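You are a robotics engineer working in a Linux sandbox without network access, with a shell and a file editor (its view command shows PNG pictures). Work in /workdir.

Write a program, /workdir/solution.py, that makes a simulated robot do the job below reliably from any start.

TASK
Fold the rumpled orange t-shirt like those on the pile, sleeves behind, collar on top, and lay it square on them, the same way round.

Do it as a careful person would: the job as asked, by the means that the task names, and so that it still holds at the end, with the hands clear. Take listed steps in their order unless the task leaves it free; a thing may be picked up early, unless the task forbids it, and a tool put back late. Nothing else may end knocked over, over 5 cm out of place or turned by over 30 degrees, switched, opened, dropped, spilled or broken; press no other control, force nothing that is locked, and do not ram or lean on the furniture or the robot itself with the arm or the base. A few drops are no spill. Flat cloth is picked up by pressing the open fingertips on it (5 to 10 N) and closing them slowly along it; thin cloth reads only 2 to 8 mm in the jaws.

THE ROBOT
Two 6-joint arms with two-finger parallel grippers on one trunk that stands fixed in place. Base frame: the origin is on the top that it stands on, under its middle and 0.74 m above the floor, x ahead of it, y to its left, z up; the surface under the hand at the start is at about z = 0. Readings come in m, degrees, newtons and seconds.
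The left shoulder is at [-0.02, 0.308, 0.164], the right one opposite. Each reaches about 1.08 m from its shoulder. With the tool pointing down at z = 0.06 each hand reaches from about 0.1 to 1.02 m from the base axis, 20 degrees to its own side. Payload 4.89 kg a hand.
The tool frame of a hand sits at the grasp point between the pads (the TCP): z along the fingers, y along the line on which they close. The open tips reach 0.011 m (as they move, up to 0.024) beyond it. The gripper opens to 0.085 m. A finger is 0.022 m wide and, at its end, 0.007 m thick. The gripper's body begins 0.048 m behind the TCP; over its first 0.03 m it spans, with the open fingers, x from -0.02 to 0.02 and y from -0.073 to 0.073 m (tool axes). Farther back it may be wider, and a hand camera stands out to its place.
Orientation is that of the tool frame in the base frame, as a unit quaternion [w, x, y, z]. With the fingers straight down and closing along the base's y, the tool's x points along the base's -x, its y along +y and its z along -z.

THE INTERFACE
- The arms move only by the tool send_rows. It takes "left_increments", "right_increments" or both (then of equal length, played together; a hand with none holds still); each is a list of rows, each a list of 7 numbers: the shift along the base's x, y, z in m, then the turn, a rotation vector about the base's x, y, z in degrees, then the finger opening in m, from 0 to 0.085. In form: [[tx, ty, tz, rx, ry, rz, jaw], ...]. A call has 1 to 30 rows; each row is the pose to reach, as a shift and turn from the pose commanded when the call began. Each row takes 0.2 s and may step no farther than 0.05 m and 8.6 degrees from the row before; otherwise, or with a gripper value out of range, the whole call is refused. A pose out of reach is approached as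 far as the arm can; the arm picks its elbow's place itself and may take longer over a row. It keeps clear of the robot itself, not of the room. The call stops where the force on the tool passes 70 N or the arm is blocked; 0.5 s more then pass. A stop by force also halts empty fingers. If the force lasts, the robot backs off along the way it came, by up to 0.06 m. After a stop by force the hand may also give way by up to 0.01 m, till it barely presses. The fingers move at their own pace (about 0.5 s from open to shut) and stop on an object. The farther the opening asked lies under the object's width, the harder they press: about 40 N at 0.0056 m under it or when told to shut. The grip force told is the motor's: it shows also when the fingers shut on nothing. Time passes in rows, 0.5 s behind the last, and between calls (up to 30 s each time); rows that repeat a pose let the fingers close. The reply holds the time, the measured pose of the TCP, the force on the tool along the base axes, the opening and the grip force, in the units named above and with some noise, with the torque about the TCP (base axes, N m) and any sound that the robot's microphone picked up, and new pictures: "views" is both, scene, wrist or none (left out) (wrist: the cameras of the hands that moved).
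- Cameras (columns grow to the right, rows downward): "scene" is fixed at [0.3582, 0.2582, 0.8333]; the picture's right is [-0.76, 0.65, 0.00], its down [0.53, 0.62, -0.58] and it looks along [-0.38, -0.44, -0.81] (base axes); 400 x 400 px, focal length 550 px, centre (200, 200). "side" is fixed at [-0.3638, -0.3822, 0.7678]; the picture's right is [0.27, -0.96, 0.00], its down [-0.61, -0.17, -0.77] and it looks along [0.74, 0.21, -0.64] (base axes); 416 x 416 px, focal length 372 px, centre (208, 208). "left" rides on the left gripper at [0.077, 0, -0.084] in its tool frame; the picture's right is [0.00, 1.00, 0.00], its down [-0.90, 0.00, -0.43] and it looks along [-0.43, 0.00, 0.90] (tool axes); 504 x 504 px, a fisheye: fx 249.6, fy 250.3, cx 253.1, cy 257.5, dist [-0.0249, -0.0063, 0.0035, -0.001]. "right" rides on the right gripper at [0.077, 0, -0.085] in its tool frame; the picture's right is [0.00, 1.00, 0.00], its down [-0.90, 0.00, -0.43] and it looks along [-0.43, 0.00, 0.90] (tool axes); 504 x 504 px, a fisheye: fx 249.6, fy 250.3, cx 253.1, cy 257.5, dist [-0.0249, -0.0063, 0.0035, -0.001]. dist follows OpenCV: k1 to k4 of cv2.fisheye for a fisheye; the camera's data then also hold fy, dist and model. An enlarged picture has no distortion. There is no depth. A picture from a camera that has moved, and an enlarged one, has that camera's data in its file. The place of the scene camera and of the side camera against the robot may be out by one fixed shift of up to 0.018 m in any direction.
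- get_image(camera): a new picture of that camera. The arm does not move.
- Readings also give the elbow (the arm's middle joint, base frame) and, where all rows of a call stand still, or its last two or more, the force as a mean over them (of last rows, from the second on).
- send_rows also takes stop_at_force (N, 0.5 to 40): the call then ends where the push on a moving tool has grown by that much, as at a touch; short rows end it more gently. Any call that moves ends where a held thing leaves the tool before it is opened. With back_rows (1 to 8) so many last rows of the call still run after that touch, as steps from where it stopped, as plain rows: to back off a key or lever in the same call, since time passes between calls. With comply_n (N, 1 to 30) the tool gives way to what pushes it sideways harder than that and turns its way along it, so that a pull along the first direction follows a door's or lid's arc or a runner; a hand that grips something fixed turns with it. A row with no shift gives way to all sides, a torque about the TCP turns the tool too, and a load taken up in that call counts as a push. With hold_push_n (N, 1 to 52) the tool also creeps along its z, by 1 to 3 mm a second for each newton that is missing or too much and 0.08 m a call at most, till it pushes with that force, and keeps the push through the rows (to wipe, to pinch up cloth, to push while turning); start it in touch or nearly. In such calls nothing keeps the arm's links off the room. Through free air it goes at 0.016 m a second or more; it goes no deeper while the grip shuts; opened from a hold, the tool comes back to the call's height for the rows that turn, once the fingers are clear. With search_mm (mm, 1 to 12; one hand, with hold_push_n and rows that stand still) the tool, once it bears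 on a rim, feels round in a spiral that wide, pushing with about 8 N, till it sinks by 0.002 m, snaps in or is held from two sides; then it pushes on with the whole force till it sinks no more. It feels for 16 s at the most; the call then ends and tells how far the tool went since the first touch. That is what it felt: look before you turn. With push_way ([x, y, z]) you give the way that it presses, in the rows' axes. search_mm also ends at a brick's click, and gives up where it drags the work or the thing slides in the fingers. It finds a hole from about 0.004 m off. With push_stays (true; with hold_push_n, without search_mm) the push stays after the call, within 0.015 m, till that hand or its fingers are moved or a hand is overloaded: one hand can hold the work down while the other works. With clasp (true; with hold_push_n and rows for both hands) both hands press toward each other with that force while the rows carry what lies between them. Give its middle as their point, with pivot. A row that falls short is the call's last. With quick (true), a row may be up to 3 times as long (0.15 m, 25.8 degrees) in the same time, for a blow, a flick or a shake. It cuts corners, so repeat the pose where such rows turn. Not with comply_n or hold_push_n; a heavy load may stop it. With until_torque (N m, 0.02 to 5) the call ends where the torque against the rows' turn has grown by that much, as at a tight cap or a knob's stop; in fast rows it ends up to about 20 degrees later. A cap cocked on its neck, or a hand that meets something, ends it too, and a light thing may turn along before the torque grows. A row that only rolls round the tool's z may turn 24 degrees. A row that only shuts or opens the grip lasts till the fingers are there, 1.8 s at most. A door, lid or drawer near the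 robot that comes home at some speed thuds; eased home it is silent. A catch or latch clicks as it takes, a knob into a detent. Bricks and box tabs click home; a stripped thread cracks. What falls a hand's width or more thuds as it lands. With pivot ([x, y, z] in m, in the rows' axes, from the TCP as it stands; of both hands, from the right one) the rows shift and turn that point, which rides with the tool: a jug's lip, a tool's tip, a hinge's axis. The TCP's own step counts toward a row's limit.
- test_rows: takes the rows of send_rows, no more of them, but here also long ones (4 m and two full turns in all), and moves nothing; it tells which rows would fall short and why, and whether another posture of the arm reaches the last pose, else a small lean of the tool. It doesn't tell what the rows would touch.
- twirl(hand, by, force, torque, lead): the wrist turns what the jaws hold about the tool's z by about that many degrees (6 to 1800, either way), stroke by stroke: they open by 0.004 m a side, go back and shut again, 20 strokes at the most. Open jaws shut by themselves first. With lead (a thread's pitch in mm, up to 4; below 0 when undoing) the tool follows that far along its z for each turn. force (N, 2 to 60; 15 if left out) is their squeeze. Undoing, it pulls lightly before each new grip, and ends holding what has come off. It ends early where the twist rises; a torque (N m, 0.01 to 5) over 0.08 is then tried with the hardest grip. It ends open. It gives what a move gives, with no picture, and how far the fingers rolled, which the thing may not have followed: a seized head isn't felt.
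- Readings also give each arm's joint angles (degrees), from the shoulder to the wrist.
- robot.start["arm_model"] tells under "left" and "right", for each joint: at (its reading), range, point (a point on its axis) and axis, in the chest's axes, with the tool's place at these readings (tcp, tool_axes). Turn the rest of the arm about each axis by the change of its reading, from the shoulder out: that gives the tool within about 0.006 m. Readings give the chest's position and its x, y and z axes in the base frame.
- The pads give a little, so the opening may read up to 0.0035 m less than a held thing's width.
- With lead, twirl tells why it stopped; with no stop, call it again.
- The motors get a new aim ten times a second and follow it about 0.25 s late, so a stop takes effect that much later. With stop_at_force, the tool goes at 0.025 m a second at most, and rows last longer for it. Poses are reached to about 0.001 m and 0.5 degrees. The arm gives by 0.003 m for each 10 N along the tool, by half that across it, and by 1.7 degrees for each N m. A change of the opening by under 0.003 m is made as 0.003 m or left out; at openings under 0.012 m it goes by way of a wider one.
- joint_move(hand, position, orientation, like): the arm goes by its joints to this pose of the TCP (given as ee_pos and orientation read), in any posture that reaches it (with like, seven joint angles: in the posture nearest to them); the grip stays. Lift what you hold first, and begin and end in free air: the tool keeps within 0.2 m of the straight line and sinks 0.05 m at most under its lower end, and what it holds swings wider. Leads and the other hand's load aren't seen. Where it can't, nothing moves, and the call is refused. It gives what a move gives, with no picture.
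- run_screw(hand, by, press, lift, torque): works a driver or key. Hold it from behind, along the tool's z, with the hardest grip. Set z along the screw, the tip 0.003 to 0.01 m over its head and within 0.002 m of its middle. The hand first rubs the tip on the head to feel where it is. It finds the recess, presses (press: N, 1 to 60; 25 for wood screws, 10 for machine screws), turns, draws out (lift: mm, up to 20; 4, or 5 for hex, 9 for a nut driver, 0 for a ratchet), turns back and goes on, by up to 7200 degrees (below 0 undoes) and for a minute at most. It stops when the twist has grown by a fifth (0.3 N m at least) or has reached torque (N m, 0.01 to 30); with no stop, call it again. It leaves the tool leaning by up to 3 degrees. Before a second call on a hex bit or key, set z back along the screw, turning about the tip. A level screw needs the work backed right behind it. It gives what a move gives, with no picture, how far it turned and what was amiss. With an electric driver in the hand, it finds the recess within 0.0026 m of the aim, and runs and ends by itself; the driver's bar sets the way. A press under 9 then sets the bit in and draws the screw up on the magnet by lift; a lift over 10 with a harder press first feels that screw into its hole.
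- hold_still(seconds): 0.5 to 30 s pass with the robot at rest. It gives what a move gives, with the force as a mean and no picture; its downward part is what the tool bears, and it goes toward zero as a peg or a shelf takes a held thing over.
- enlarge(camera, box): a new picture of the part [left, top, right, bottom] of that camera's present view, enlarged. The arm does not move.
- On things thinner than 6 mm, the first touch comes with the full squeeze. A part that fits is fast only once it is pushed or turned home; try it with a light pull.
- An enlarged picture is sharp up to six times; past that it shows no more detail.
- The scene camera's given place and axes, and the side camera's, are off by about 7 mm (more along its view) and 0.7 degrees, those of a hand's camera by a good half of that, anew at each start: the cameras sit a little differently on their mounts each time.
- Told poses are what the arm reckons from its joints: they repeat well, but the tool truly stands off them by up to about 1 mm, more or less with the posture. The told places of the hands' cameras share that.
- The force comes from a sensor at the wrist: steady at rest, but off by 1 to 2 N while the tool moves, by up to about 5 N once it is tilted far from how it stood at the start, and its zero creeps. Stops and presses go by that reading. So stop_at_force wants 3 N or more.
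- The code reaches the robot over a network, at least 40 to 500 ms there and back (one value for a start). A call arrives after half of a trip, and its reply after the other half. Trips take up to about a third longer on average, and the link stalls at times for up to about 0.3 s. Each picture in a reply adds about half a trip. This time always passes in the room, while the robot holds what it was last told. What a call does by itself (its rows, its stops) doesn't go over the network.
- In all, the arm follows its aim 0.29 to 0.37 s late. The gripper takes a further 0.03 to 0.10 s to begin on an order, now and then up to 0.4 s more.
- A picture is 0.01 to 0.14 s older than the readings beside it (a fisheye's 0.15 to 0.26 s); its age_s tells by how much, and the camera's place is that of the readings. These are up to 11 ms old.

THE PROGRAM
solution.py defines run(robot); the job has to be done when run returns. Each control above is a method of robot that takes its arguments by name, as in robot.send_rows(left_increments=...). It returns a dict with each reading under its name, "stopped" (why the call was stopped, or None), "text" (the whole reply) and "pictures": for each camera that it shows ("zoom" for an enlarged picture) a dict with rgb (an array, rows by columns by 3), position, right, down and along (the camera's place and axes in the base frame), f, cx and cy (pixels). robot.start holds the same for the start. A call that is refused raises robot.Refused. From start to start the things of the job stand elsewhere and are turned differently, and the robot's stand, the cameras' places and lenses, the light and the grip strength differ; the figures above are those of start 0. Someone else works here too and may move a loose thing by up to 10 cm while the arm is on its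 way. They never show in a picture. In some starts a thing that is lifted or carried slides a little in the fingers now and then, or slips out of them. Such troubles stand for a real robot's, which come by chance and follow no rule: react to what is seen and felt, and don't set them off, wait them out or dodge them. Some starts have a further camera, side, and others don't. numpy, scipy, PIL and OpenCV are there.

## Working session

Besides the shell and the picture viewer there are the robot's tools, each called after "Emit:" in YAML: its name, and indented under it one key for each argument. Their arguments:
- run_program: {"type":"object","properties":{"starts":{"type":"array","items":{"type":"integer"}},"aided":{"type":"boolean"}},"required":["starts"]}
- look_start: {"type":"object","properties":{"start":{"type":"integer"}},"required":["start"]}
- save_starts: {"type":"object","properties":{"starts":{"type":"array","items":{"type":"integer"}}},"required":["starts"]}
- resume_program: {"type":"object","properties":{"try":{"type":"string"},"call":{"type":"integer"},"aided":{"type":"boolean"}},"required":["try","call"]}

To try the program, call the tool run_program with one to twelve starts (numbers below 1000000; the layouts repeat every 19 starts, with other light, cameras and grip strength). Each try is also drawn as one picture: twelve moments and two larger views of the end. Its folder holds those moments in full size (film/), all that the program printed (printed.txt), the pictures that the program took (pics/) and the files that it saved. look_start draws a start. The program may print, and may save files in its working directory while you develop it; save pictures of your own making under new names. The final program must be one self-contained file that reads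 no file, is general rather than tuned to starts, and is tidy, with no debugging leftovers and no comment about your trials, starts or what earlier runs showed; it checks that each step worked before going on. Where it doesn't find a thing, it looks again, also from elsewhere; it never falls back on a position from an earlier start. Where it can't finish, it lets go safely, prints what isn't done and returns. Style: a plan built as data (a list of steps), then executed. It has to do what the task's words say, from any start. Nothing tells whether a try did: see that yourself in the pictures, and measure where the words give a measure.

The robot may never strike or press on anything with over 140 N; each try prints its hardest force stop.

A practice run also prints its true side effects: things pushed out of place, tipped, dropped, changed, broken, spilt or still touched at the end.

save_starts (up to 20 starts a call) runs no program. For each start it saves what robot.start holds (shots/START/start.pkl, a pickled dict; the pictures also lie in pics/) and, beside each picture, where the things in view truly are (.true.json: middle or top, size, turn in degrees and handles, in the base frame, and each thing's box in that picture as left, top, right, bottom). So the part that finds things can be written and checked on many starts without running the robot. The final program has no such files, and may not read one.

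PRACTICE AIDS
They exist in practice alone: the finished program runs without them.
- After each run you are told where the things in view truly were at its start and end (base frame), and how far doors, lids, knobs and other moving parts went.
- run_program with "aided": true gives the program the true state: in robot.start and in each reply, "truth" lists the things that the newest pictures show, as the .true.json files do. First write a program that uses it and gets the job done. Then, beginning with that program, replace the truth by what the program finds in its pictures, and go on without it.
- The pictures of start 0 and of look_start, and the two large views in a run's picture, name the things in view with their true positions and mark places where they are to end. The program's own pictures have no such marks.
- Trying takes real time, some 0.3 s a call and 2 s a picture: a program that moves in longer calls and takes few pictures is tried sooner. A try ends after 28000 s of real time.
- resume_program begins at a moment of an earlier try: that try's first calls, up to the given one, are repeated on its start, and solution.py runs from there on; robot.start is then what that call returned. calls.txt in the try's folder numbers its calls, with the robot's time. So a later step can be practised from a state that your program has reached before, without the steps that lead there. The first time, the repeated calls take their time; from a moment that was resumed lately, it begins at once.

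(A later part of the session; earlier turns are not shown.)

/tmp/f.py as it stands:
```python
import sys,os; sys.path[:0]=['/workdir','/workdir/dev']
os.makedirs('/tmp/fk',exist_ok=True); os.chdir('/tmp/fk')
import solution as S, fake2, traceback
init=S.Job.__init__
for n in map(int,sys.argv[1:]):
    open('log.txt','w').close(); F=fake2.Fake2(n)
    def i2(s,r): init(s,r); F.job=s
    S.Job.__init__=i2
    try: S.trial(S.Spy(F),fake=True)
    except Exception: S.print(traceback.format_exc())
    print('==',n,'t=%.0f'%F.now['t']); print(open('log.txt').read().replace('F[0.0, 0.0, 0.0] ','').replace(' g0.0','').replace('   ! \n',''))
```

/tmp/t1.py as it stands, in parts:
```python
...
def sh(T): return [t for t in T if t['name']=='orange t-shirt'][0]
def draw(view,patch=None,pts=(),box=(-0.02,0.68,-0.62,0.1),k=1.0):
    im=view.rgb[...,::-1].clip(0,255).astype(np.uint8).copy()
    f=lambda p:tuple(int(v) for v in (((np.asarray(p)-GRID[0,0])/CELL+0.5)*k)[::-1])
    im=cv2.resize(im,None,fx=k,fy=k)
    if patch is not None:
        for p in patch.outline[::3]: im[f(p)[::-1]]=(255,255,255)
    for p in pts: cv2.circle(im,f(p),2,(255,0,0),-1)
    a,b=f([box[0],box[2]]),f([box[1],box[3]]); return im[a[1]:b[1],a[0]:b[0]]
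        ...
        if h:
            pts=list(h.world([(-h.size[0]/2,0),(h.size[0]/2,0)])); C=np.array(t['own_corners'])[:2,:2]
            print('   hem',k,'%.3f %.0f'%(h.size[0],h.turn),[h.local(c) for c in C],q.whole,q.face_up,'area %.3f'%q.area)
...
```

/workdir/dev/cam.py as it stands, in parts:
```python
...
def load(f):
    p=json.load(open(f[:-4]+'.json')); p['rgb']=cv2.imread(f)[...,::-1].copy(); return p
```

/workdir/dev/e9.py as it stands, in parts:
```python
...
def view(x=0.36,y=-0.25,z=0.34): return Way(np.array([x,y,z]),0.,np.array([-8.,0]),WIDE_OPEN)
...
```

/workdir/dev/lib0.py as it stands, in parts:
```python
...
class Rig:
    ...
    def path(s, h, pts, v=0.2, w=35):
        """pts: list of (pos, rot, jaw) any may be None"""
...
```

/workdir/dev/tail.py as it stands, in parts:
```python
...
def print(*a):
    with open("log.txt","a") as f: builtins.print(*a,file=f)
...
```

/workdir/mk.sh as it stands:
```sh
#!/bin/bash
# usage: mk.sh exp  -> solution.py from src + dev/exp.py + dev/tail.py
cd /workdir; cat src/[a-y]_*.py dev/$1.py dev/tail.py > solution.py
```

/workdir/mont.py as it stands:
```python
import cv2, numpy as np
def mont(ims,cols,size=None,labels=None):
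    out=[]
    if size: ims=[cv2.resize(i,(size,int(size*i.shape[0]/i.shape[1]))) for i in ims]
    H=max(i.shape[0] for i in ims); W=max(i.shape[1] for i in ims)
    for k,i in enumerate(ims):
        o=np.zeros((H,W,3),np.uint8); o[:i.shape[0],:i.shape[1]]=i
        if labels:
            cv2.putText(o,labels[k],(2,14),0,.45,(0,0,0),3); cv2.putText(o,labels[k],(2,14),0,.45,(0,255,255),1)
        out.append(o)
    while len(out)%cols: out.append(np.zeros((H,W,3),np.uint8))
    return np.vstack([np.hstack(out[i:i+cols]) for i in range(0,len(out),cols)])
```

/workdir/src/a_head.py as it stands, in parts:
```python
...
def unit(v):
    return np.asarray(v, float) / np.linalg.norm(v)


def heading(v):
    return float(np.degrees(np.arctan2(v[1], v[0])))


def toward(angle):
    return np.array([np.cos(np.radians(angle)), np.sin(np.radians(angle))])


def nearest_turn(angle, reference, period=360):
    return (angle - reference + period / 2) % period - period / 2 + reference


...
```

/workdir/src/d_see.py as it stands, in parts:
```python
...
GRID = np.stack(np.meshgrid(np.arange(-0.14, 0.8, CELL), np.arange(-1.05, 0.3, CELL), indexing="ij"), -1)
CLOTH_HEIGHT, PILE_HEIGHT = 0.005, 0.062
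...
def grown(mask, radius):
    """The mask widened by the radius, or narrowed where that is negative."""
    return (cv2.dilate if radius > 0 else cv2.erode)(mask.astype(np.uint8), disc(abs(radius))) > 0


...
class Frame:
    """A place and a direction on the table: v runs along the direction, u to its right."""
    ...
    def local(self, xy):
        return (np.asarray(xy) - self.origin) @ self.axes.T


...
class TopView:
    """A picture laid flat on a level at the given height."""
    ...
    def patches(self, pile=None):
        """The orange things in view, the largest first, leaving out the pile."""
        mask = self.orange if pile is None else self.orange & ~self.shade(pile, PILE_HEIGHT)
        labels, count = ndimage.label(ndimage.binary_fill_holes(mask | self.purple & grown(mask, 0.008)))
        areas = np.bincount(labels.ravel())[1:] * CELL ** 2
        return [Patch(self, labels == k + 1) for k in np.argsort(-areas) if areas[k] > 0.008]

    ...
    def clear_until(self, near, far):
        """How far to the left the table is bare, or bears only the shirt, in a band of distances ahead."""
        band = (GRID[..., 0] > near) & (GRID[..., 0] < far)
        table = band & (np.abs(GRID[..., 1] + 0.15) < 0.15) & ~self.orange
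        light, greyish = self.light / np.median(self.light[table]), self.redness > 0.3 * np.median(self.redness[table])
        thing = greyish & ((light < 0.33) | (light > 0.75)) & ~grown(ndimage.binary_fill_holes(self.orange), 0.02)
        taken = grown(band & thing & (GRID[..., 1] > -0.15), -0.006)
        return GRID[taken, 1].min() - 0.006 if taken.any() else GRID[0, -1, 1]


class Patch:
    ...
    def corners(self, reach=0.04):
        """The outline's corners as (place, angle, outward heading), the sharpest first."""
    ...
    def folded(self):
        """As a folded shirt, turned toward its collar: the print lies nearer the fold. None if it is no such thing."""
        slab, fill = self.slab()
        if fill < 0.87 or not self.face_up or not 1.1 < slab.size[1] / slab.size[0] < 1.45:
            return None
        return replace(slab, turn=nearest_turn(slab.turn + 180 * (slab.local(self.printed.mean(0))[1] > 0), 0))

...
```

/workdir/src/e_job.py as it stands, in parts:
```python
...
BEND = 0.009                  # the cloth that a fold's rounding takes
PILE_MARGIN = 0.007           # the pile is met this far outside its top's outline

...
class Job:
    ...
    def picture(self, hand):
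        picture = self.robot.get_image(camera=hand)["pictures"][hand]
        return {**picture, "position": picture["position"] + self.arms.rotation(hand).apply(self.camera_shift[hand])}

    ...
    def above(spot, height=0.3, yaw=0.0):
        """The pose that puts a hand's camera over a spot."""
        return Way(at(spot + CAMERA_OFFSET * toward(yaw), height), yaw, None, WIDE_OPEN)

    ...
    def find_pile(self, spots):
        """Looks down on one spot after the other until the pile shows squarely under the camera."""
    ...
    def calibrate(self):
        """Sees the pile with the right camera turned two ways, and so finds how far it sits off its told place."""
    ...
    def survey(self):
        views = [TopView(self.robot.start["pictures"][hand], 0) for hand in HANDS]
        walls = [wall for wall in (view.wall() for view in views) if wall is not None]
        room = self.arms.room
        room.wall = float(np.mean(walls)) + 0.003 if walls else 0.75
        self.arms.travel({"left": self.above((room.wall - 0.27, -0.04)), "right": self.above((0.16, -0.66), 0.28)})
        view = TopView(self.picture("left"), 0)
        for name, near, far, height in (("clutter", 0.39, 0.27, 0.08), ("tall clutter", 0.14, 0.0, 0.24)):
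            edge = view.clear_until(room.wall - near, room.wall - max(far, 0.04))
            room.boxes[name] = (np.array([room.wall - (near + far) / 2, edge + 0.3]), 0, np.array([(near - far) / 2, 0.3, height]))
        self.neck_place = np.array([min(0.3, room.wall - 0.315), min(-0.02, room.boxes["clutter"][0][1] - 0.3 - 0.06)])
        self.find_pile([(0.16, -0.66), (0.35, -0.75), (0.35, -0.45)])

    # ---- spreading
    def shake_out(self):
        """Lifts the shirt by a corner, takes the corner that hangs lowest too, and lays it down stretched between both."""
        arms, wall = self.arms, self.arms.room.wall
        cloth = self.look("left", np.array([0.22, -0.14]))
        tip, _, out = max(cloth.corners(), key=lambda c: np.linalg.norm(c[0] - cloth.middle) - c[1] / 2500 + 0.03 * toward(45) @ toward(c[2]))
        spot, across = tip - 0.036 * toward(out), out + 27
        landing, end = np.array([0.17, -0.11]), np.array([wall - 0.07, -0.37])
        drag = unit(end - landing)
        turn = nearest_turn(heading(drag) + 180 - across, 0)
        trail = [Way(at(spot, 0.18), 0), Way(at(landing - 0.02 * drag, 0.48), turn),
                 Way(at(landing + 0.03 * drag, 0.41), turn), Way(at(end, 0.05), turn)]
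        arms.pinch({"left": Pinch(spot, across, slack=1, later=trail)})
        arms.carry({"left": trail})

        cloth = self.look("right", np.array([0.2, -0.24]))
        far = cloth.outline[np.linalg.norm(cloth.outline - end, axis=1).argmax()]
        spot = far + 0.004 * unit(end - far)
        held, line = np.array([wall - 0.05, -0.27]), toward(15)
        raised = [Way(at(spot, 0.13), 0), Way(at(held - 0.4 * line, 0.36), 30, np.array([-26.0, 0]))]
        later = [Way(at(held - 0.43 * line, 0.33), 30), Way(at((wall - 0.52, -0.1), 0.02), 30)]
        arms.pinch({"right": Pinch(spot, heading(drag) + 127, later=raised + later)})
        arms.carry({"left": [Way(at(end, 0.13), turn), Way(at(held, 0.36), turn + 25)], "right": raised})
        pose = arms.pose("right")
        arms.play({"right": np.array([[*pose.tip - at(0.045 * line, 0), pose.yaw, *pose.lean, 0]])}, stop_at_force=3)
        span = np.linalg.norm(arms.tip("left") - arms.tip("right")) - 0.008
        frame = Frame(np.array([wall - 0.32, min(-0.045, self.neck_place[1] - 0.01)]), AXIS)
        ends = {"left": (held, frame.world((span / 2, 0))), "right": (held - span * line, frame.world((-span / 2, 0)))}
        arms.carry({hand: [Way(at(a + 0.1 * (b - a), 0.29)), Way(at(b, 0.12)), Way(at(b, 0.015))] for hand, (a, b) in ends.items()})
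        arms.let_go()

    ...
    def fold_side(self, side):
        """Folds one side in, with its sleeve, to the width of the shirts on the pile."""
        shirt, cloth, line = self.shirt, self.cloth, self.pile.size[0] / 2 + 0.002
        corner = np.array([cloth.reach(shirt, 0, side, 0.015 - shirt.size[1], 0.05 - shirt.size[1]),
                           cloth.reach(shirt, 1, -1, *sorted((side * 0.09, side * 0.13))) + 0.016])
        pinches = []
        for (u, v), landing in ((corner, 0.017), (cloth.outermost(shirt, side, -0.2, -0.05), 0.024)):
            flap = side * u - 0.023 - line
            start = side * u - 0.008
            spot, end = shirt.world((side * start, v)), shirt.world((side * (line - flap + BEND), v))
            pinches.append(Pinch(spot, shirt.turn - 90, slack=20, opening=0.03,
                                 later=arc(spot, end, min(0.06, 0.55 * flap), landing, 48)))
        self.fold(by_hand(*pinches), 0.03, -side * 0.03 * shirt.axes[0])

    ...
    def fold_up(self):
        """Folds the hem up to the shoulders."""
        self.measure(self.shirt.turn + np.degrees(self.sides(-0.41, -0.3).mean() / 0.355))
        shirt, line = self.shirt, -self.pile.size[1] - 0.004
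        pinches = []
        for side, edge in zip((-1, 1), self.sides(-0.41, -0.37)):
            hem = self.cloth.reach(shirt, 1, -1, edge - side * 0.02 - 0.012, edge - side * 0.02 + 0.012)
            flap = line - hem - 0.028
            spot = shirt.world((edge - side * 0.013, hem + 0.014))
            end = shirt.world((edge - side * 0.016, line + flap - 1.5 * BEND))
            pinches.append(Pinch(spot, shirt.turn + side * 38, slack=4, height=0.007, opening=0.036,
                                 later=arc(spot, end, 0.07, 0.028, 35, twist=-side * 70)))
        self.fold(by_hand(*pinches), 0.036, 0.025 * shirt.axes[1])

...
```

Emit:
run_program:
  starts: [20,23,24,25,27,28,29,30,31,33,34,36]
  aided: true

```text
start 20: the program ran to its end; ended at 17 s after 12 calls; force stops 0; side effects: none; picture: runs/012_start20/film.png
truly, at the start (base frame, m): orange t-shirt middle [0.15, -0.148, 0.026], its own corners (two of the hem, then the upper outer ends) [[0.162, -0.133, 0.001], [0.096, -0.146, 0.001], [0.055, -0.154, 0.005], [0.241, -0.11, 0.001]], the middle of its top edge [0.041, -0.109, 0.001], 24% lying open; yellow plug middle [0.164, 0.022, 0.008], turned -90.0 degrees; yellow plug middle [0.164, 0.13, 0.008], turned -90.0 degrees; folded orange t-shirt middle [0.153, -0.624, 0.052], turned -79.0 degrees
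truly, at the end (base frame, m): orange t-shirt middle [0.15, -0.148, 0.026], its own corners (two of the hem, then the upper outer ends) [[0.162, -0.133, 0.001], [0.096, -0.146, 0.001], [0.055, -0.154, 0.005], [0.241, -0.11, 0.001]], the middle of its top edge [0.041, -0.109, 0.001], 24% lying open; folded orange t-shirt middle [0.153, -0.624, 0.052], turned -79.0 degrees; folded orange t-shirt middle [0.165, -0.619, 0.031], turned -78.0 degrees; folded orange t-shirt middle [0.158, -0.615, 0.01], turned -80.0 degrees; yellow plug middle [0.164, 0.022, 0.008], turned -90.0 degrees

start 23: the program ran to its end; ended at 22 s after 14 calls; force stops 0; side effects: none; picture: runs/012_start23/film.png
truly, at the start (base frame, m): orange t-shirt middle [0.215, -0.12, 0.026], its own corners (two of the hem, then the upper outer ends) [[0.223, -0.103, 0.001], [0.164, -0.135, 0.001], [0.127, -0.155, 0.005], [0.292, -0.057, 0.001]], the middle of its top edge [0.1, -0.116, 0.001], 24% lying open; yellow plug middle [0.164, 0.022, 0.008], turned -90.0 degrees; yellow plug middle [0.164, 0.13, 0.008], turned -90.0 degrees; yellow lead middle [0.13, 0.076, 0.003]; white plug middle [0.167, 0.174, 0.008], turned -90.0 degrees; folded orange t-shirt middle [0.109, -0.682, 0.052], turned -88.0 degrees
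truly, at the end (base frame, m): orange t-shirt middle [0.215, -0.12, 0.026], its own corners (two of the hem, then the upper outer ends) [[0.223, -0.103, 0.001], [0.164, -0.135, 0.001], [0.127, -0.155, 0.005], [0.292, -0.057, 0.001]], the middle of its top edge [0.1, -0.116, 0.001], 24% lying open; folded orange t-shirt middle [0.109, -0.682, 0.052], turned -88.0 degrees; folded orange t-shirt middle [0.122, -0.682, 0.031], turned -87.0 degrees; folded orange t-shirt middle [0.114, -0.679, 0.01], turned -90.0 degrees; yellow plug middle [0.164, 0.022, 0.008], turned -90.0 degrees

start 24: the program ran to its end; ended at 23 s after 14 calls; force stops 0; side effects: none; picture: runs/012_start24/film.png
truly, at the start (base frame, m): orange t-shirt middle [0.124, -0.205, 0.026], its own corners (two of the hem, then the upper outer ends) [[0.137, -0.191, 0.001], [0.07, -0.2, 0.001], [0.029, -0.205, 0.005], [0.217, -0.173, 0.001]], the middle of its top edge [0.018, -0.16, 0.001], 24% lying open; yellow plug middle [0.164, 0.022, 0.008], turned -90.0 degrees; yellow plug middle [0.164, 0.13, 0.008], turned -90.0 degrees
truly, at the end (base frame, m): orange t-shirt middle [0.124, -0.205, 0.026], its own corners (two of the hem, then the upper outer ends) [[0.137, -0.191, 0.001], [0.07, -0.2, 0.001], [0.029, -0.205, 0.005], [0.217, -0.173, 0.001]], the middle of its top edge [0.018, -0.16, 0.001], 24% lying open; folded orange t-shirt middle [0.098, -0.648, 0.052], turned -105.0 degrees; folded orange t-shirt middle [0.106, -0.658, 0.031], turned -103.0 degrees; folded orange t-shirt middle [0.101, -0.649, 0.01], turned -106.0 degrees; yellow plug middle [0.164, 0.022, 0.008], turned -90.0 degrees

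start 25: the program ran to its end; ended at 19 s after 12 calls; force stops 0; side effects: none; picture: runs/012_start25/film.png
truly, at the start (base frame, m): orange t-shirt middle [0.264, -0.112, 0.026], its own corners (two of the hem, then the upper outer ends) [[0.265, -0.093, 0.001], [0.221, -0.143, 0.001], [0.193, -0.175, 0.005], [0.314, -0.027, 0.001]], the middle of its top edge [0.154, -0.147, 0.001], 24% lying open; yellow plug middle [0.214, 0.072, 0.008], turned -90.0 degrees; folded orange t-shirt middle [0.121, -0.662, 0.052], turned -83.0 degrees; yellow plug middle [0.214, 0.18, 0.008], turned -90.0 degrees; folded orange t-shirt middle [0.133, -0.657, 0.031], turned -82.0 degrees; yellow lead middle [0.18, 0.126, 0.003]; folded orange t-shirt middle [0.127, -0.654, 0.01], turned -84.0 degrees; white plug middle [0.216, 0.224, 0.008], turned -90.0 degrees
truly, at the end (base frame, m): orange t-shirt middle [0.264, -0.112, 0.026], its own corners (two of the hem, then the upper outer ends) [[0.265, -0.093, 0.001], [0.221, -0.143, 0.001], [0.193, -0.175, 0.005], [0.314, -0.027, 0.001]], the middle of its top edge [0.154, -0.147, 0.001], 24% lying open; folded orange t-shirt middle [0.121, -0.662, 0.052], turned -83.0 degrees; folded orange t-shirt middle [0.133, -0.657, 0.031], turned -82.0 degrees; folded orange t-shirt middle [0.127, -0.654, 0.01], turned -84.0 degrees; yellow plug middle [0.214, 0.072, 0.008], turned -90.0 degrees

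start 27: the program ran to its end; ended at 22 s after 14 calls; force stops 0; side effects: none; picture: runs/012_start27/film.png
truly, at the start (base frame, m): orange t-shirt middle [0.249, -0.133, 0.026], its own corners (two of the hem, then the upper outer ends) [[0.262, -0.12, 0.001], [0.195, -0.127, 0.001], [0.154, -0.132, 0.005], [0.343, -0.103, 0.001]], the middle of its top edge [0.144, -0.086, 0.001], 24% lying open; folded orange t-shirt middle [0.169, -0.613, 0.052], turned -80.0 degrees; folded orange t-shirt middle [0.182, -0.608, 0.031], turned -79.0 degrees; yellow plug middle [0.214, 0.072, 0.008], turned -90.0 degrees; folded orange t-shirt middle [0.175, -0.604, 0.01], turned -81.0 degrees; yellow lead middle [0.18, 0.126, 0.003]; yellow plug middle [0.214, 0.18, 0.008], turned -90.0 degrees
truly, at the end (base frame, m): orange t-shirt middle [0.249, -0.133, 0.026], its own corners (two of the hem, then the upper outer ends) [[0.262, -0.12, 0.001], [0.195, -0.127, 0.001], [0.154, -0.132, 0.005], [0.343, -0.103, 0.001]], the middle of its top edge [0.144, -0.086, 0.001], 24% lying open; folded orange t-shirt middle [0.169, -0.613, 0.052], turned -80.0 degrees; folded orange t-shirt middle [0.182, -0.608, 0.031], turned -79.0 degrees; folded orange t-shirt middle [0.175, -0.604, 0.01], turned -81.0 degrees; yellow plug middle [0.214, 0.072, 0.008], turned -90.0 degrees

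start 28: the program ran to its end; ended at 22 s after 14 calls; force stops 0; side effects: none; picture: runs/012_start28/film.png
truly, at the start (base frame, m): orange t-shirt middle [0.103, -0.155, 0.026], its own corners (two of the hem, then the upper outer ends) [[0.109, -0.137, 0.001], [0.052, -0.174, 0.001], [0.017, -0.197, 0.005], [0.173, -0.086, 0.001]], the middle of its top edge [-0.012, -0.16, 0.001], 24% lying open; yellow plug middle [0.164, -0.028, 0.008], turned -90.0 degrees; yellow plug middle [0.164, 0.08, 0.008], turned -90.0 degrees; yellow lead middle [0.13, 0.026, 0.003]; white plug middle [0.167, 0.124, 0.008], turned -90.0 degrees
truly, at the end (base frame, m): orange t-shirt middle [0.103, -0.155, 0.026], its own corners (two of the hem, then the upper outer ends) [[0.109, -0.137, 0.001], [0.052, -0.174, 0.001], [0.017, -0.197, 0.005], [0.173, -0.086, 0.001]], the middle of its top edge [-0.012, -0.16, 0.001], 24% lying open; folded orange t-shirt middle [0.116, -0.72, 0.052], turned -80.0 degrees; folded orange t-shirt middle [0.128, -0.715, 0.031], turned -79.0 degrees; folded orange t-shirt middle [0.122, -0.711, 0.01], turned -82.0 degrees; yellow plug middle [0.164, -0.028, 0.008], turned -90.0 degrees; yellow lead middle [0.13, 0.026, 0.003]; yellow plug middle [0.164, 0.08, 0.008], turned -90.0 degrees

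start 29: the program ran to its end; ended at 24 s after 14 calls; force stops 0; side effects: none; picture: runs/012_start29/film.png
truly, at the start (base frame, m): orange t-shirt middle [0.171, -0.208, 0.026], its own corners (two of the hem, then the upper outer ends) [[0.182, -0.193, 0.001], [0.118, -0.211, 0.001], [0.077, -0.222, 0.005], [0.26, -0.164, 0.001]], the middle of its top edge [0.06, -0.178, 0.001], 24% lying open; yellow plug middle [0.164, 0.022, 0.008], turned -90.0 degrees; folded orange t-shirt middle [0.081, -0.676, 0.052], turned -69.0 degrees
truly, at the end (base frame, m): orange t-shirt middle [0.171, -0.208, 0.026], its own corners (two of the hem, then the upper outer ends) [[0.182, -0.193, 0.001], [0.118, -0.211, 0.001], [0.077, -0.222, 0.005], [0.26, -0.164, 0.001]], the middle of its top edge [0.06, -0.178, 0.001], 24% lying open; folded orange t-shirt middle [0.081, -0.676, 0.052], turned -69.0 degrees; folded orange t-shirt middle [0.092, -0.676, 0.031], turned -68.0 degrees; folded orange t-shirt middle [0.084, -0.671, 0.01], turned -71.0 degrees; yellow plug middle [0.164, 0.022, 0.008], turned -90.0 degrees

start 30: the program ran to its end; ended at 19 s after 14 calls; force stops 0; side effects: none; picture: runs/012_start30/film.png
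truly, at the start (base frame, m): orange t-shirt middle [0.182, -0.215, 0.026], its own corners (two of the hem, then the upper outer ends) [[0.188, -0.197, 0.001], [0.131, -0.233, 0.001], [0.096, -0.256, 0.005], [0.253, -0.147, 0.001]], the middle of its top edge [0.067, -0.219, 0.001], 24% lying open; yellow plug middle [0.164, 0.022, 0.008], turned -90.0 degrees; yellow plug middle [0.164, 0.13, 0.008], turned -90.0 degrees; yellow lead middle [0.13, 0.076, 0.003]; white plug middle [0.166, 0.174, 0.008], turned -90.0 degrees
truly, at the end (base frame, m): orange t-shirt middle [0.182, -0.215, 0.026], its own corners (two of the hem, then the upper outer ends) [[0.188, -0.197, 0.001], [0.131, -0.233, 0.001], [0.096, -0.256, 0.005], [0.253, -0.147, 0.001]], the middle of its top edge [0.067, -0.219, 0.001], 24% lying open; folded orange t-shirt middle [0.076, -0.643, 0.052], turned -70.0 degrees; folded orange t-shirt middle [0.087, -0.643, 0.031], turned -69.0 degrees; folded orange t-shirt middle [0.08, -0.638, 0.01], turned -72.0 degrees; yellow plug middle [0.164, 0.022, 0.008], turned -90.0 degrees

start 31: the program ran to its end; ended at 24 s after 14 calls; force stops 0; side effects: none; picture: runs/012_start31/film.png
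truly, at the start (base frame, m): orange t-shirt middle [0.181, -0.136, 0.026], its own corners (two of the hem, then the upper outer ends) [[0.189, -0.119, 0.001], [0.13, -0.151, 0.001], [0.093, -0.172, 0.005], [0.257, -0.073, 0.001]], the middle of its top edge [0.066, -0.133, 0.001], 24% lying open; yellow plug middle [0.164, 0.022, 0.008], turned -90.0 degrees; folded orange t-shirt middle [0.074, -0.666, 0.052], turned -83.0 degrees; yellow plug middle [0.164, 0.13, 0.008], turned -90.0 degrees; wiring chart middle [0.497, 0.38, 0.133], turned -90.0 degrees; folded orange t-shirt middle [0.086, -0.662, 0.031], turned -82.0 degrees; white plug middle [0.166, 0.174, 0.008], turned -90.0 degrees; yellow lead middle [0.13, 0.076, 0.003]; folded orange t-shirt middle [0.08, -0.658, 0.01], turned -84.0 degrees
truly, at the end (base frame, m): orange t-shirt middle [0.181, -0.136, 0.026], its own corners (two of the hem, then the upper outer ends) [[0.189, -0.119, 0.001], [0.13, -0.151, 0.001], [0.093, -0.172, 0.005], [0.257, -0.073, 0.001]], the middle of its top edge [0.066, -0.133, 0.001], 24% lying open; folded orange t-shirt middle [0.074, -0.666, 0.052], turned -83.0 degrees; folded orange t-shirt middle [0.086, -0.662, 0.031], turned -82.0 degrees; folded orange t-shirt middle [0.08, -0.658, 0.01], turned -84.0 degrees; yellow plug middle [0.164, 0.022, 0.008], turned -90.0 degrees

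start 33: the program ran to its end; ended at 20 s after 12 calls; force stops 0; side effects: none; picture: runs/012_start33/film.png
truly, at the start (base frame, m): orange t-shirt middle [0.109, -0.175, 0.026], its own corners (two of the hem, then the upper outer ends) [[0.114, -0.157, 0.001], [0.059, -0.194, 0.001], [0.024, -0.218, 0.005], [0.179, -0.105, 0.001]], the middle of its top edge [-0.006, -0.181, 0.001], 24% lying open; yellow plug middle [0.164, 0.022, 0.008], turned -90.0 degrees; folded orange t-shirt middle [0.143, -0.638, 0.052], turned -86.0 degrees; folded orange t-shirt middle [0.156, -0.635, 0.031], turned -85.0 degrees; yellow plug middle [0.164, 0.13, 0.008], turned -90.0 degrees; folded orange t-shirt middle [0.15, -0.632, 0.01], turned -87.0 degrees; yellow lead middle [0.13, 0.076, 0.003]; white plug middle [0.166, 0.174, 0.008], turned -90.0 degrees
truly, at the end (base frame, m): orange t-shirt middle [0.109, -0.175, 0.026], its own corners (two of the hem, then the upper outer ends) [[0.114, -0.157, 0.001], [0.059, -0.194, 0.001], [0.024, -0.218, 0.005], [0.179, -0.105, 0.001]], the middle of its top edge [-0.006, -0.181, 0.001], 24% lying open; folded orange t-shirt middle [0.143, -0.638, 0.052], turned -86.0 degrees; folded orange t-shirt middle [0.156, -0.635, 0.031], turned -85.0 degrees; folded orange t-shirt middle [0.15, -0.632, 0.01], turned -87.0 degrees; yellow plug middle [0.164, 0.022, 0.008], turned -90.0 degrees

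start 34: the program ran to its end; ended at 21 s after 12 calls; force stops 0; side effects: none; picture: runs/012_start34/film.png
truly, at the start (base frame, m): orange t-shirt middle [0.164, -0.159, 0.026], its own corners (two of the hem, then the upper outer ends) [[0.175, -0.144, 0.001], [0.11, -0.16, 0.001], [0.069, -0.17, 0.005], [0.253, -0.117, 0.001]], the middle of its top edge [0.053, -0.125, 0.001], 24% lying open; yellow plug middle [0.214, 0.072, 0.008], turned -90.0 degrees; folded orange t-shirt middle [0.194, -0.648, 0.052], turned -69.0 degrees; folded orange t-shirt middle [0.204, -0.649, 0.031], turned -67.0 degrees; yellow plug middle [0.214, 0.18, 0.008], turned -90.0 degrees; folded orange t-shirt middle [0.197, -0.644, 0.01], turned -70.0 degrees; yellow lead middle [0.18, 0.126, 0.003]; white plug middle [0.216, 0.224, 0.008], turned -90.0 degrees
truly, at the end (base frame, m): orange t-shirt middle [0.164, -0.159, 0.026], its own corners (two of the hem, then the upper outer ends) [[0.175, -0.144, 0.001], [0.11, -0.16, 0.001], [0.069, -0.17, 0.005], [0.253, -0.117, 0.001]], the middle of its top edge [0.053, -0.125, 0.001], 24% lying open; folded orange t-shirt middle [0.194, -0.648, 0.052], turned -69.0 degrees; folded orange t-shirt middle [0.204, -0.649, 0.031], turned -67.0 degrees; folded orange t-shirt middle [0.197, -0.644, 0.01], turned -70.0 degrees; yellow plug middle [0.214, 0.072, 0.008], turned -90.0 degrees

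start 36: the program ran to its end; ended at 20 s after 12 calls; force stops 0; side effects: none; picture: runs/012_start36/film.png
truly, at the start (base frame, m): orange t-shirt middle [0.263, -0.092, 0.026], its own corners (two of the hem, then the upper outer ends) [[0.267, -0.073, 0.001], [0.215, -0.115, 0.001], [0.182, -0.141, 0.005], [0.327, -0.016, 0.001]], the middle of its top edge [0.149, -0.107, 0.001], 24% lying open; folded orange t-shirt middle [0.157, -0.645, 0.052], turned -91.0 degrees; folded orange t-shirt middle [0.169, -0.647, 0.031], turned -90.0 degrees; folded orange t-shirt middle [0.162, -0.644, 0.01], turned -93.0 degrees; yellow plug middle [0.214, 0.072, 0.008], turned -90.0 degrees; yellow lead middle [0.18, 0.126, 0.003]; yellow plug middle [0.214, 0.18, 0.008], turned -90.0 degrees
truly, at the end (base frame, m): orange t-shirt middle [0.263, -0.092, 0.026], its own corners (two of the hem, then the upper outer ends) [[0.267, -0.073, 0.001], [0.215, -0.115, 0.001], [0.182, -0.141, 0.005], [0.327, -0.016, 0.001]], the middle of its top edge [0.149, -0.107, 0.001], 24% lying open; folded orange t-shirt middle [0.157, -0.645, 0.052], turned -91.0 degrees; folded orange t-shirt middle [0.169, -0.647, 0.031], turned -90.0 degrees; folded orange t-shirt middle [0.162, -0.644, 0.01], turned -93.0 degrees; yellow plug middle [0.214, 0.072, 0.008], turned -90.0 degrees
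```

```bash
cd /workdir; cat > /tmp/t5.py <<'E'
import sys; sys.path.insert(0,'/tmp')
from t1 import *
import re
ims=[];l=[]
for d in sorted(glob.glob('runs/012_*')):
    L=open(d+'/log.txt').read(); sft=np.array(re.search(r'shift \[(.*?)\]',L).group(1).split(),float)
    fs=sorted(glob.glob(d+'/p*_right.pkl')); p,T=pickle.load(open(fs[-1],'rb')); t=max([t for t in T if 'folded' in t['name']],key=lambda t:t['centre'][2])
    pile=[f for f in (q.folded() for q in TopView(p,PILE_HEIGHT).patches()) if f][0]; tf=Frame(np.array(t['centre'][:2]),t['yaw']+90)
    cal=np.array(re.findall(r'pile Slab\(origin=array\(\[(.*?)\]',L)[0].split(','),float)
    p,T=pickle.load(open(sorted(glob.glob(d+'/p*_left.pkl'))[-1],'rb')); v=TopView(p,CLOTH_HEIGHT); q=v.patches(pile)[0]; t=sh(T)
    cs=sorted(q.corners(),key=lambda c:-(np.linalg.norm(c[0]-q.middle)-c[1]/2500+0.03*toward(45)@toward(c[2]))); c=cs[0]
    print(d[5:],re.sub(r'np.float64|0{5,}\d*|9{5,}\d*','',L.split('Slab')[0].split('\n')[-1]),'raw',tf.local(pile.origin),'cal',tf.local(cal),'%.1f'%(pile.turn-tf.turn),pile.size,'A',Frame(c[0],c[2]).local(t['own_corners'][3][:2]),'h-rot %.0f'%(c[2]-nearest_turn(heading(np.subtract(t['neck'],t['centre']))-187,0)),int(c[1]),'clear' in L or '!' in L)
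    ims.append(draw(v,q,[c[0],t['own_corners'][3][:2]],box=(q.middle[0]-.17,q.middle[0]+.19,q.middle[1]-.17,q.middle[1]+.19),k=1.5)); l.append(d[5:])
cv2.imwrite('v/a.png',mont(ims,6,None,l))
E
python3 /tmp/t5.py; grep -h "clear\|!" runs/012*/log.txt | sort | uniq -c | head
```

```text
012_start20 0.596 [ 0.281 -0.02 ] [(0.084), (0.17)]  raw [-0.003 -0.001] cal [ 0.001 -0.003] 0.0 [0.17  0.201] A [ 0.002 -0.035] h-rot 59 106 False
012_start23 0.592 [ 0.277 -0.02 ] [(0.096), (0.166)]  raw [-0.001 -0.007] cal [-0.    -0.004] -2.0 [0.175 0.209] A [ 0.006 -0.027] h-rot 52 111 False
012_start24 0.595 [ 0.28 -0.02] [(0.074), (0.168)]  raw [ 0.004 -0.007] cal [ 0.001 -0.003] 0.0 [0.177 0.21 ] A [-0.001 -0.034] h-rot 54 103 True
012_start25 0.648 [ 0.3  -0.02] [(0.136), (0.226)]  raw [-0.004  0.004] cal [-0.001 -0.003] 0.0 [0.173 0.205] A [ 0.005 -0.04 ] h-rot 49 111 False
012_start27 0.646 [ 0.3  -0.02] [(0.132), (0.22)]  raw [ 0.002 -0.004] cal [ 0.    -0.002] 1.0 [0.174 0.205] A [ 0.003 -0.036] h-rot 51 109 False
012_start28 0.596 [ 0.281 -0.02 ] [(0.044), (0.12)]  raw [ 0.001 -0.005] cal [ 0.    -0.003] 0.0 [0.178 0.21 ] A [ 0.006 -0.037] h-rot 62 111 False
012_start29 0.6 [ 0.285 -0.02 ] [(0.088), (0.172)]  raw [ 0.    -0.003] cal [ 0.001 -0.002] 1.0 [0.177 0.209] A [-0.001 -0.039] h-rot 58 105 False
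012_start30 0.591 [ 0.276 -0.02 ] [(0.082), (0.166)]  raw [-0.001 -0.007] cal [ 0.001 -0.004] 0.0 [0.175 0.207] A [ 0.003 -0.036] h-rot 59 103 False
012_start31 0.594 [ 0.279 -0.02 ] [(0.118), (0.176)]  raw [ 0.004 -0.006] cal [-0.    -0.003] 0.0 [0.173 0.205] A [ 0.007 -0.038] h-rot 48 110 False
012_start33 0.598 [ 0.283 -0.02 ] [(0.082), (0.176)]  raw [-0.002 -0.006] cal [-0.    -0.003] 1.0 [0.176 0.208] A [ 0.01  -0.031] h-rot 59 113 False
012_start34 0.646 [ 0.3  -0.02] [(0.13), (0.22)]  raw [ 0.003 -0.009] cal [-0.001 -0.003] 1.0 [0.173 0.204] A [-0.003 -0.035] h-rot 62 108 False
012_start36 0.649 [ 0.3  -0.02] [(0.14), (0.228)]  raw [ 0.003 -0.002] cal [-0.001 -0.003] 1.0 [0.177 0.207] A [ 0.006 -0.039] h-rot 40 115 False
      1    clearance -0.003 ['survey', 'travel'] right node 0/6 wall [ 0.52 -0.62  0.26] 0 [0. 0.]
```

View /workdir/v/a.png

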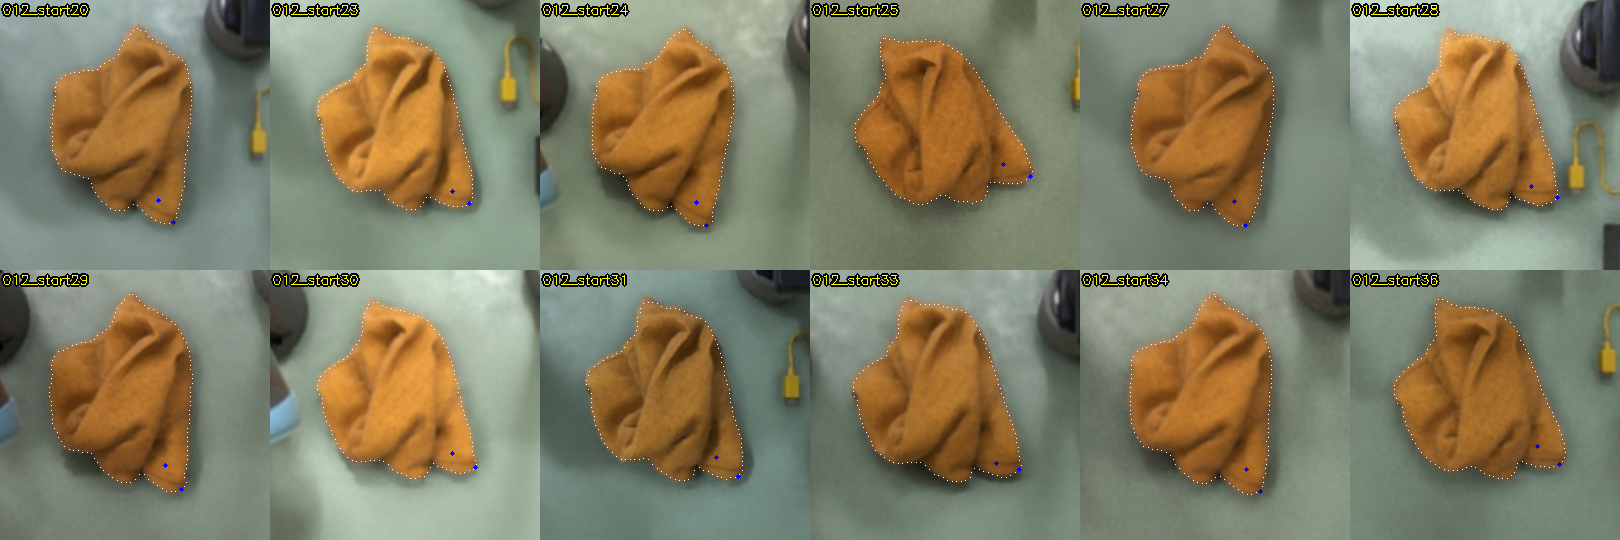

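```bash
cd /workdir; python3 - <<'E'
s=open('src/d_see.py').read()
s=s.replace("((light < 0.33) | (light > 0.75))","((light < 0.45) | (light > 0.75))")
open('src/d_see.py','w').write(s)
s=open('src/e_job.py').read()
s=s.replace("        spot, across = tip - 0.036 * toward(out), out + 27\n","        out = heading(toward(out) + unit(tip - cloth.middle))\n        spot, across = tip - 0.038 * toward(out), out + 38\n")
s=s.replace("shirt, cloth, line = self.shirt, self.cloth, self.pile.size[0] / 2 + 0.002","shirt, cloth, line = self.shirt, self.cloth, self.pile.size[0] / 2 + 0.003")
s=s.replace("shirt, line = self.shirt, -self.pile.size[1] - 0.004","shirt, line = self.shirt, -self.pile.size[1] - 0.015")
s=s.replace("        self.find_pile([(0.16, -0.66), (0.35, -0.75), (0.35, -0.45)])\n","        self.find_pile(np.array([(0.14, -0.66), (0.35, -0.75), (0.35, -0.45)]))\n        self.calibrate()\n")
s=s.replace("self.above((0.16, -0.66), 0.28)","self.above((0.14, -0.66), 0.28)")
s=s.replace("PILE_MARGIN = 0.007 ","PILE_MARGIN = 0.008 ")
open('src/e_job.py','w').write(s)
s=open('dev/fake2.py').read()
import re
s=re.sub(r"K=\{.*\}","K={0:(.121,-.683,-106),1:(.153,-.624,-79),2:(.146,-.652,-75),3:(.17,-.738,-104),4:(.109,-.682,-88),5:(.098,-.648,-105),6:(.121,-.662,-83),7:(.063,-.622,-89),8:(.169,-.613,-80),9:(.116,-.72,-80),10:(.081,-.676,-69),11:(.076,-.643,-70),12:(.074,-.666,-83),13:(.159,-.631,-98),14:(.143,-.638,-86),15:(.194,-.648,-69),16:(.226,-.602,-71),17:(.157,-.645,-91)}",s)
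open('dev/fake2.py','w').write(s)
E
cat > /tmp/t6.py <<'E'
import sys; sys.path.insert(0,'/tmp')
from t1 import *
for d in sorted(glob.glob('runs/012_*')):
    v=TopView(pickle.load(open(d+'/p001_left.pkl','rb'))[0],0); W=0.645 if int(d[-2:])%19 in (2,6,8,13,15,16,17) else 0.595
    print(d[-2:],'%.3f %.3f'%(v.clear_until(W-0.39,W-0.27),v.clear_until(W-0.14,W-0.04)),end=' | ')
E
python3 /tmp/t6.py; ./mk.sh e10; cat > /tmp/all.sh <<'E'
cd /workdir; (python3 /tmp/f.py 0 1 2 3 4 5 6 7 8 > /tmp/o1 & python3 /tmp/f.py 9 10 11 12 13 14 15 16 17 18 >/tmp/o2; wait); cat /tmp/o1 /tmp/o2 | grep '^==\|clearance\|Error\|Setback\|Refused' | cut -c1-130
E
bash /tmp/all.sh
```

```text
20 0.080 0.170 | 23 0.076 0.166 | 24 0.074 0.168 | 25 0.128 0.226 | 27 0.122 0.220 | 28 0.022 0.120 | 29 0.080 0.172 | 30 0.076 0.166 | 31 0.118 0.176 | 33 0.074 0.176 | 34 0.120 0.220 | 36 0.138 0.228 | == 0 t=170
== 1 t=169
== 2 t=166
== 3 t=173
   clearance -0.003 ['fold_up', 'pinch'] left node 11/11 wall [ 0.45 -0.43  0.01] -124 [-5. -7.]
   clearance -0.003 ['fold_up', 'carry'] left node 0/8 wall [ 0.45 -0.43  0.01] -124 [-5. -7.]
== 4 t=168
== 5 t=169
== 6 t=167
== 7 t=168
== 8 t=170
   clearance -0.005 ['fold_side', 'pinch'] right node 7/7 own [ 0.25 -0.46  0.01] -56 [-9. 13.]
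   clearance -0.005 ['fold_side', 'carry'] right node 0/5 own [ 0.25 -0.46  0.01] -56 [-9. 13.]
== 9 t=172
   clearance -0.003 ['fold_up', 'pinch'] left node 11/11 wall [ 0.45 -0.43  0.01] -124 [-5. -7.]
   clearance -0.003 ['fold_up', 'carry'] left node 0/8 wall [ 0.45 -0.43  0.01] -124 [-5. -7.]
== 10 t=168
   clearance -0.003 ['fold_side', 'pinch'] right node 7/7 pile [ 0.24 -0.46  0.01] 103 [-4. 16.]
   clearance -0.003 ['fold_side', 'carry'] right node 0/5 pile [ 0.24 -0.46  0.01] 103 [-4. 16.]
== 11 t=166
== 12 t=168
== 13 t=166
== 14 t=168
   clearance -0.007 ['fold_side', 'pinch'] right node 7/7 own [ 0.24 -0.46  0.01] -57 [-13.  20.]
   clearance -0.007 ['fold_side', 'carry'] right node 0/5 own [ 0.24 -0.46  0.01] -57 [-13.  20.]
== 15 t=169
   clearance -0.004 ['fold_side', 'pinch'] right node 7/7 own [ 0.25 -0.46  0.01] -57 [-9. 13.]
   clearance -0.004 ['fold_side', 'carry'] right node 0/5 own [ 0.25 -0.46  0.01] -57 [-9. 13.]
== 16 t=169
   clearance -0.006 ['fold_side', 'pinch'] right node 7/7 pile [ 0.25 -0.45  0.01] 82 [ 2. 16.]
   clearance -0.005 ['fold_side', 'carry'] right node 0/5 pile [ 0.25 -0.45  0.01] 82 [ 2. 16.]
== 17 t=166
== 18 t=166
   clearance -0.005 ['fold_side', 'pinch'] right node 7/7 own [ 0.25 -0.46  0.01] -56 [-9. 13.]
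   clearance -0.005 ['fold_side', 'carry'] right node 0/5 own [ 0.25 -0.46  0.01] -56 [-9. 13.]
```

```bash
cd /workdir; python3 - <<'E'
s=open('src/e_job.py').read()
s=s.replace('''        view = TopView(self.picture("left"), 0)
''','''        views = (views[0], TopView(self.picture("left"), 0))
''')
s=s.replace("edge = view.clear_until(room.wall - near, room.wall - max(far, 0.04))","edge = min(view.clear_until(room.wall - near, room.wall - max(far, 0.04)) for view in views)")
open('src/e_job.py','w').write(s)
E
cat > /tmp/t6.py <<'E'
import sys; sys.path.insert(0,'/tmp')
from t1 import *
for n in range(19):
    v=TopView(pickle.load(open(f'shots/{n}/start.pkl','rb'))['pictures']['left'],0); W=0.645 if n in (2,6,8,13,15,16,17) else 0.595
    print(n,'%.3f %.3f'%(v.clear_until(W-0.39,W-0.27),v.clear_until(W-0.14,W-0.04)),end=' | ')
E
python3 /tmp/t6.py; ./mk.sh e10; python3 /tmp/f.py 0 | grep -v '^#' | head -3
```

```text
0 0.078 0.168 | 1 0.074 0.168 | 2 0.112 0.216 | 3 0.018 0.120 | 4 0.092 0.178 | 5 0.080 0.170 | 6 0.142 0.224 | 7 -0.024 0.166 | 8 0.134 0.220 | 9 0.014 0.118 | 10 0.108 0.180 | 11 0.070 0.166 | 12 0.076 0.170 | 13 0.124 0.210 | 14 0.064 0.170 | 15 0.140 0.218 | 16 0.216 0.230 | 17 0.134 0.218 | 18 0.074 0.160 | == 0 t=170
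Room(wall=0.5990000000000006, boxes={'clutter': (array([0.269, 0.368]), 0, array([0.06, 0.3 , 0.08])), 'tall clutter': (array([0.529, 0.466]), 0, array([0.07, 0.3 , 0.24])), 'pile': (array([ 0.12085326, -0.68339389]), np.float64(-105.0), array([0.09535422, 0.11646617, 0.062     ]))}) Slab(origin=array([ 0.12085326, -0.68339389]), turn=np.float64(-15.0), size=array([0.17470845, 0.21693234]))
hem True
```

```bash
cd /workdir; cat > /tmp/t6.py <<'E'
import sys; sys.path.insert(0,'/tmp')
from t1 import *
ims=[];l=[]
S=[(str(n),pickle.load(open(f'shots/{n}/start.pkl','rb'))['pictures']['left']) for n in (6,7,10,16)]+[(d[-2:],pickle.load(open(d+'/p001_left.pkl','rb'))[0]) for d in sorted(glob.glob('runs/012_*'))]
for n,p in S:
    v=TopView(p,0); W=0.645 if int(n)%19 in (2,6,8,13,15,16,17) else 0.595; e=0.014 if int(n)%19 in (3,9) else W-0.529
    band=(GRID[...,0]>W-.39)&(GRID[...,0]<W-.27); table=band&(abs(GRID[...,1]+0.15)<0.15)&~v.orange
    dev=(GRID[...,0]>W-.37)&(GRID[...,0]<W-.31)&(GRID[...,1]>e+.005)&(GRID[...,1]<e+.04); sha=band&(GRID[...,1]<e-.01)&(GRID[...,1]>-.15)&~grown(v.orange,0.02)
    L=v.light/np.median(v.light[table]); print(n,'table red %.3f'%np.median(v.redness[table]),'dev',np.percentile(L[dev],[10,50,90]),np.percentile(v.redness[dev],[10,90]),'shadow',np.percentile(L[sha],[1,10]),np.percentile(v.redness[sha],[90,99]))
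    ims.append(draw(v,box=(0.1,0.5,-0.15,0.2),k=1.2)); l.append(n)
cv2.imwrite('v/a.png',mont(ims,8,None,l))
E
python3 /tmp/t6.py
```

```text
6 table red -0.049 dev [0.343 0.366 0.466] [-0.039 -0.01 ] shadow [0.56  0.973] [-0.044 -0.037]
7 table red -0.004 dev [0.243 0.357 0.512] [0.004 0.046] shadow [0.883 0.96 ] [-0.     0.004]
10 table red -0.052 dev [0.299 0.323 0.458] [-0.054 -0.012] shadow [0.929 0.989] [-0.046 -0.042]
16 table red -0.056 dev [0.346 0.384 0.473] [-0.046 -0.017] shadow [0.862 0.983] [-0.055 -0.053]
20 table red -0.041 dev [0.313 0.376 0.444] [-0.029 -0.001] shadow [0.816 0.93 ] [-0.038 -0.036]
23 table red -0.044 dev [0.314 0.395 0.499] [-0.011  0.003] shadow [0.791 0.974] [-0.042 -0.041]
24 table red -0.031 dev [0.266 0.334 0.414] [-0.013  0.015] shadow [0.761 0.9  ] [-0.028 -0.026]
25 table red -0.024 dev [0.281 0.315 0.417] [-0.013  0.026] shadow [0.8   0.931] [-0.02  -0.016]
27 table red -0.029 dev [0.272 0.303 0.373] [-0.016  0.014] shadow [0.687 0.839] [-0.032 -0.029]
28 table red -0.037 dev [0.319 0.398 0.467] [-0.012  0.009] shadow [0.844 0.904] [-0.034 -0.031]
29 table red -0.031 dev [0.32  0.381 0.432] [-0.019  0.013] shadow [0.841 0.955] [-0.029 -0.027]
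30 table red -0.034 dev [0.34  0.387 0.467] [-0.016  0.007] shadow [0.851 0.931] [-0.031 -0.029]
31 table red -0.058 dev [0.322 0.423 0.465] [-0.044 -0.018] shadow [0.899 0.989] [-0.058 -0.054]
33 table red -0.040 dev [0.262 0.34  0.379] [-0.029  0.009] shadow [0.814 0.926] [-0.037 -0.035]
34 table red -0.029 dev [0.283 0.32  0.379] [-0.018  0.02 ] shadow [0.698 0.893] [-0.027 -0.024]
36 table red -0.038 dev [0.259 0.282 0.365] [-0.033  0.004] shadow [0.612 0.775] [-0.038 -0.03 ]
```

View /workdir/v/a.png

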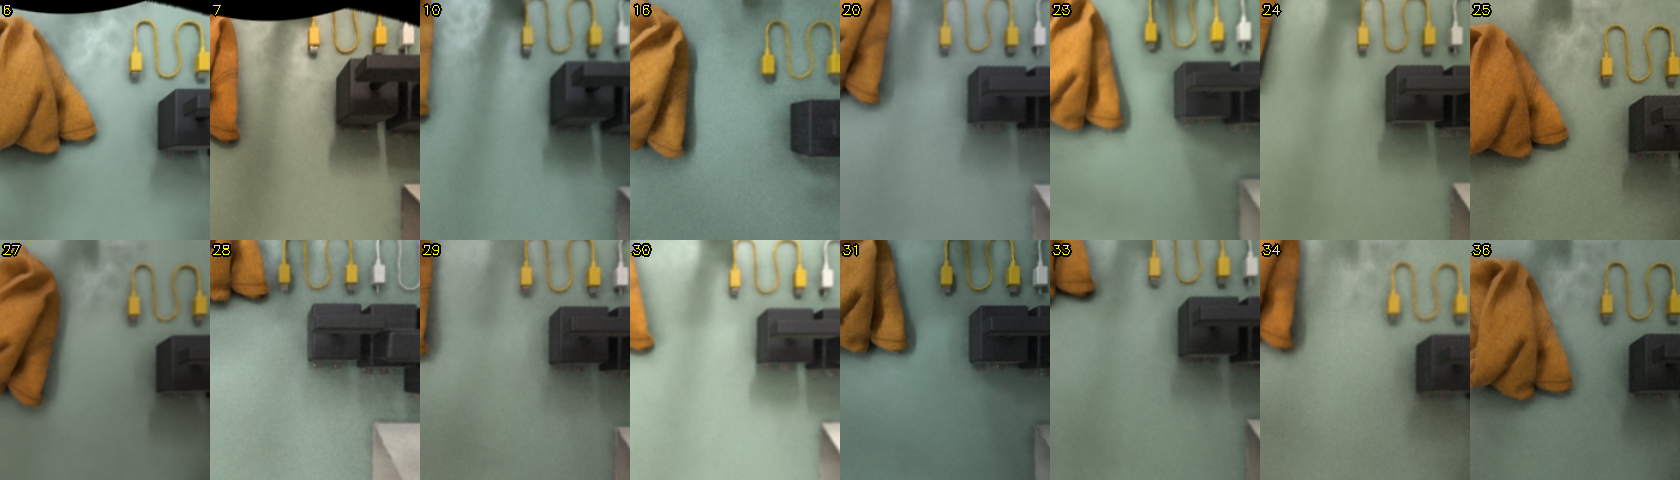

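```bash
cd /workdir; python3 - <<'E'
s=open('src/d_see.py').read()
i=s.index("        light, greyish ="); j=s.index("        taken = grown(band")
s=s[:i]+'''        light, greyish = self.light / np.median(self.light[table]), self.redness > np.median(self.redness[table]) + 0.02
        thing = ((light < 0.53) | greyish & (light > 0.75)) & ~grown(ndimage.binary_fill_holes(self.orange), 0.025)
'''+s[j:]
open('src/d_see.py','w').write(s)
s=open('src/e_job.py').read()
s=s.replace('''        views = (views[0], TopView(self.picture("left"), 0))
''','''        view = TopView(self.picture("left"), 0)
''')
s=s.replace("edge = min(view.clear_until(room.wall - near, room.wall - max(far, 0.04)) for view in views)","edge = view.clear_until(room.wall - near, room.wall - max(far, 0.04))")
open('src/e_job.py','w').write(s)
E
cat > /tmp/t6.py <<'E'
import sys; sys.path.insert(0,'/tmp')
from t1 import *
for d in sorted(glob.glob('runs/012_*')):
    v=TopView(pickle.load(open(d+'/p001_left.pkl','rb'))[0],0); W=0.645 if int(d[-2:])%19 in (2,6,8,13,15,16,17) else 0.595
    print(d[-2:],'%.3f %.3f'%(v.clear_until(W-0.39,W-0.27),v.clear_until(W-0.14,W-0.04)),end=' | ')
E
python3 /tmp/t6.py; ./mk.sh e10; python3 /tmp/f.py 0 | grep -v '^#' | tail -3
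```

```text
20 0.062 0.170 | 23 0.058 0.166 | 24 0.058 0.166 | 25 0.114 0.226 | 27 0.108 0.220 | 28 0.014 0.120 | 29 0.064 0.172 | 30 0.060 0.166 | 31 0.066 0.174 | 33 0.062 0.174 | 34 0.108 0.220 | 36 0.112 0.228 | Slab(origin=array([ 0.12115711, -0.68268092]), turn=np.float64(-16.0), size=array([0.17542086, 0.21680426])) Slab(origin=array([ 0.33376177, -0.46990631]), turn=np.float64(-16.0), size=array([0.17593346, 0.21711255]))
MARK fetched call 66
```

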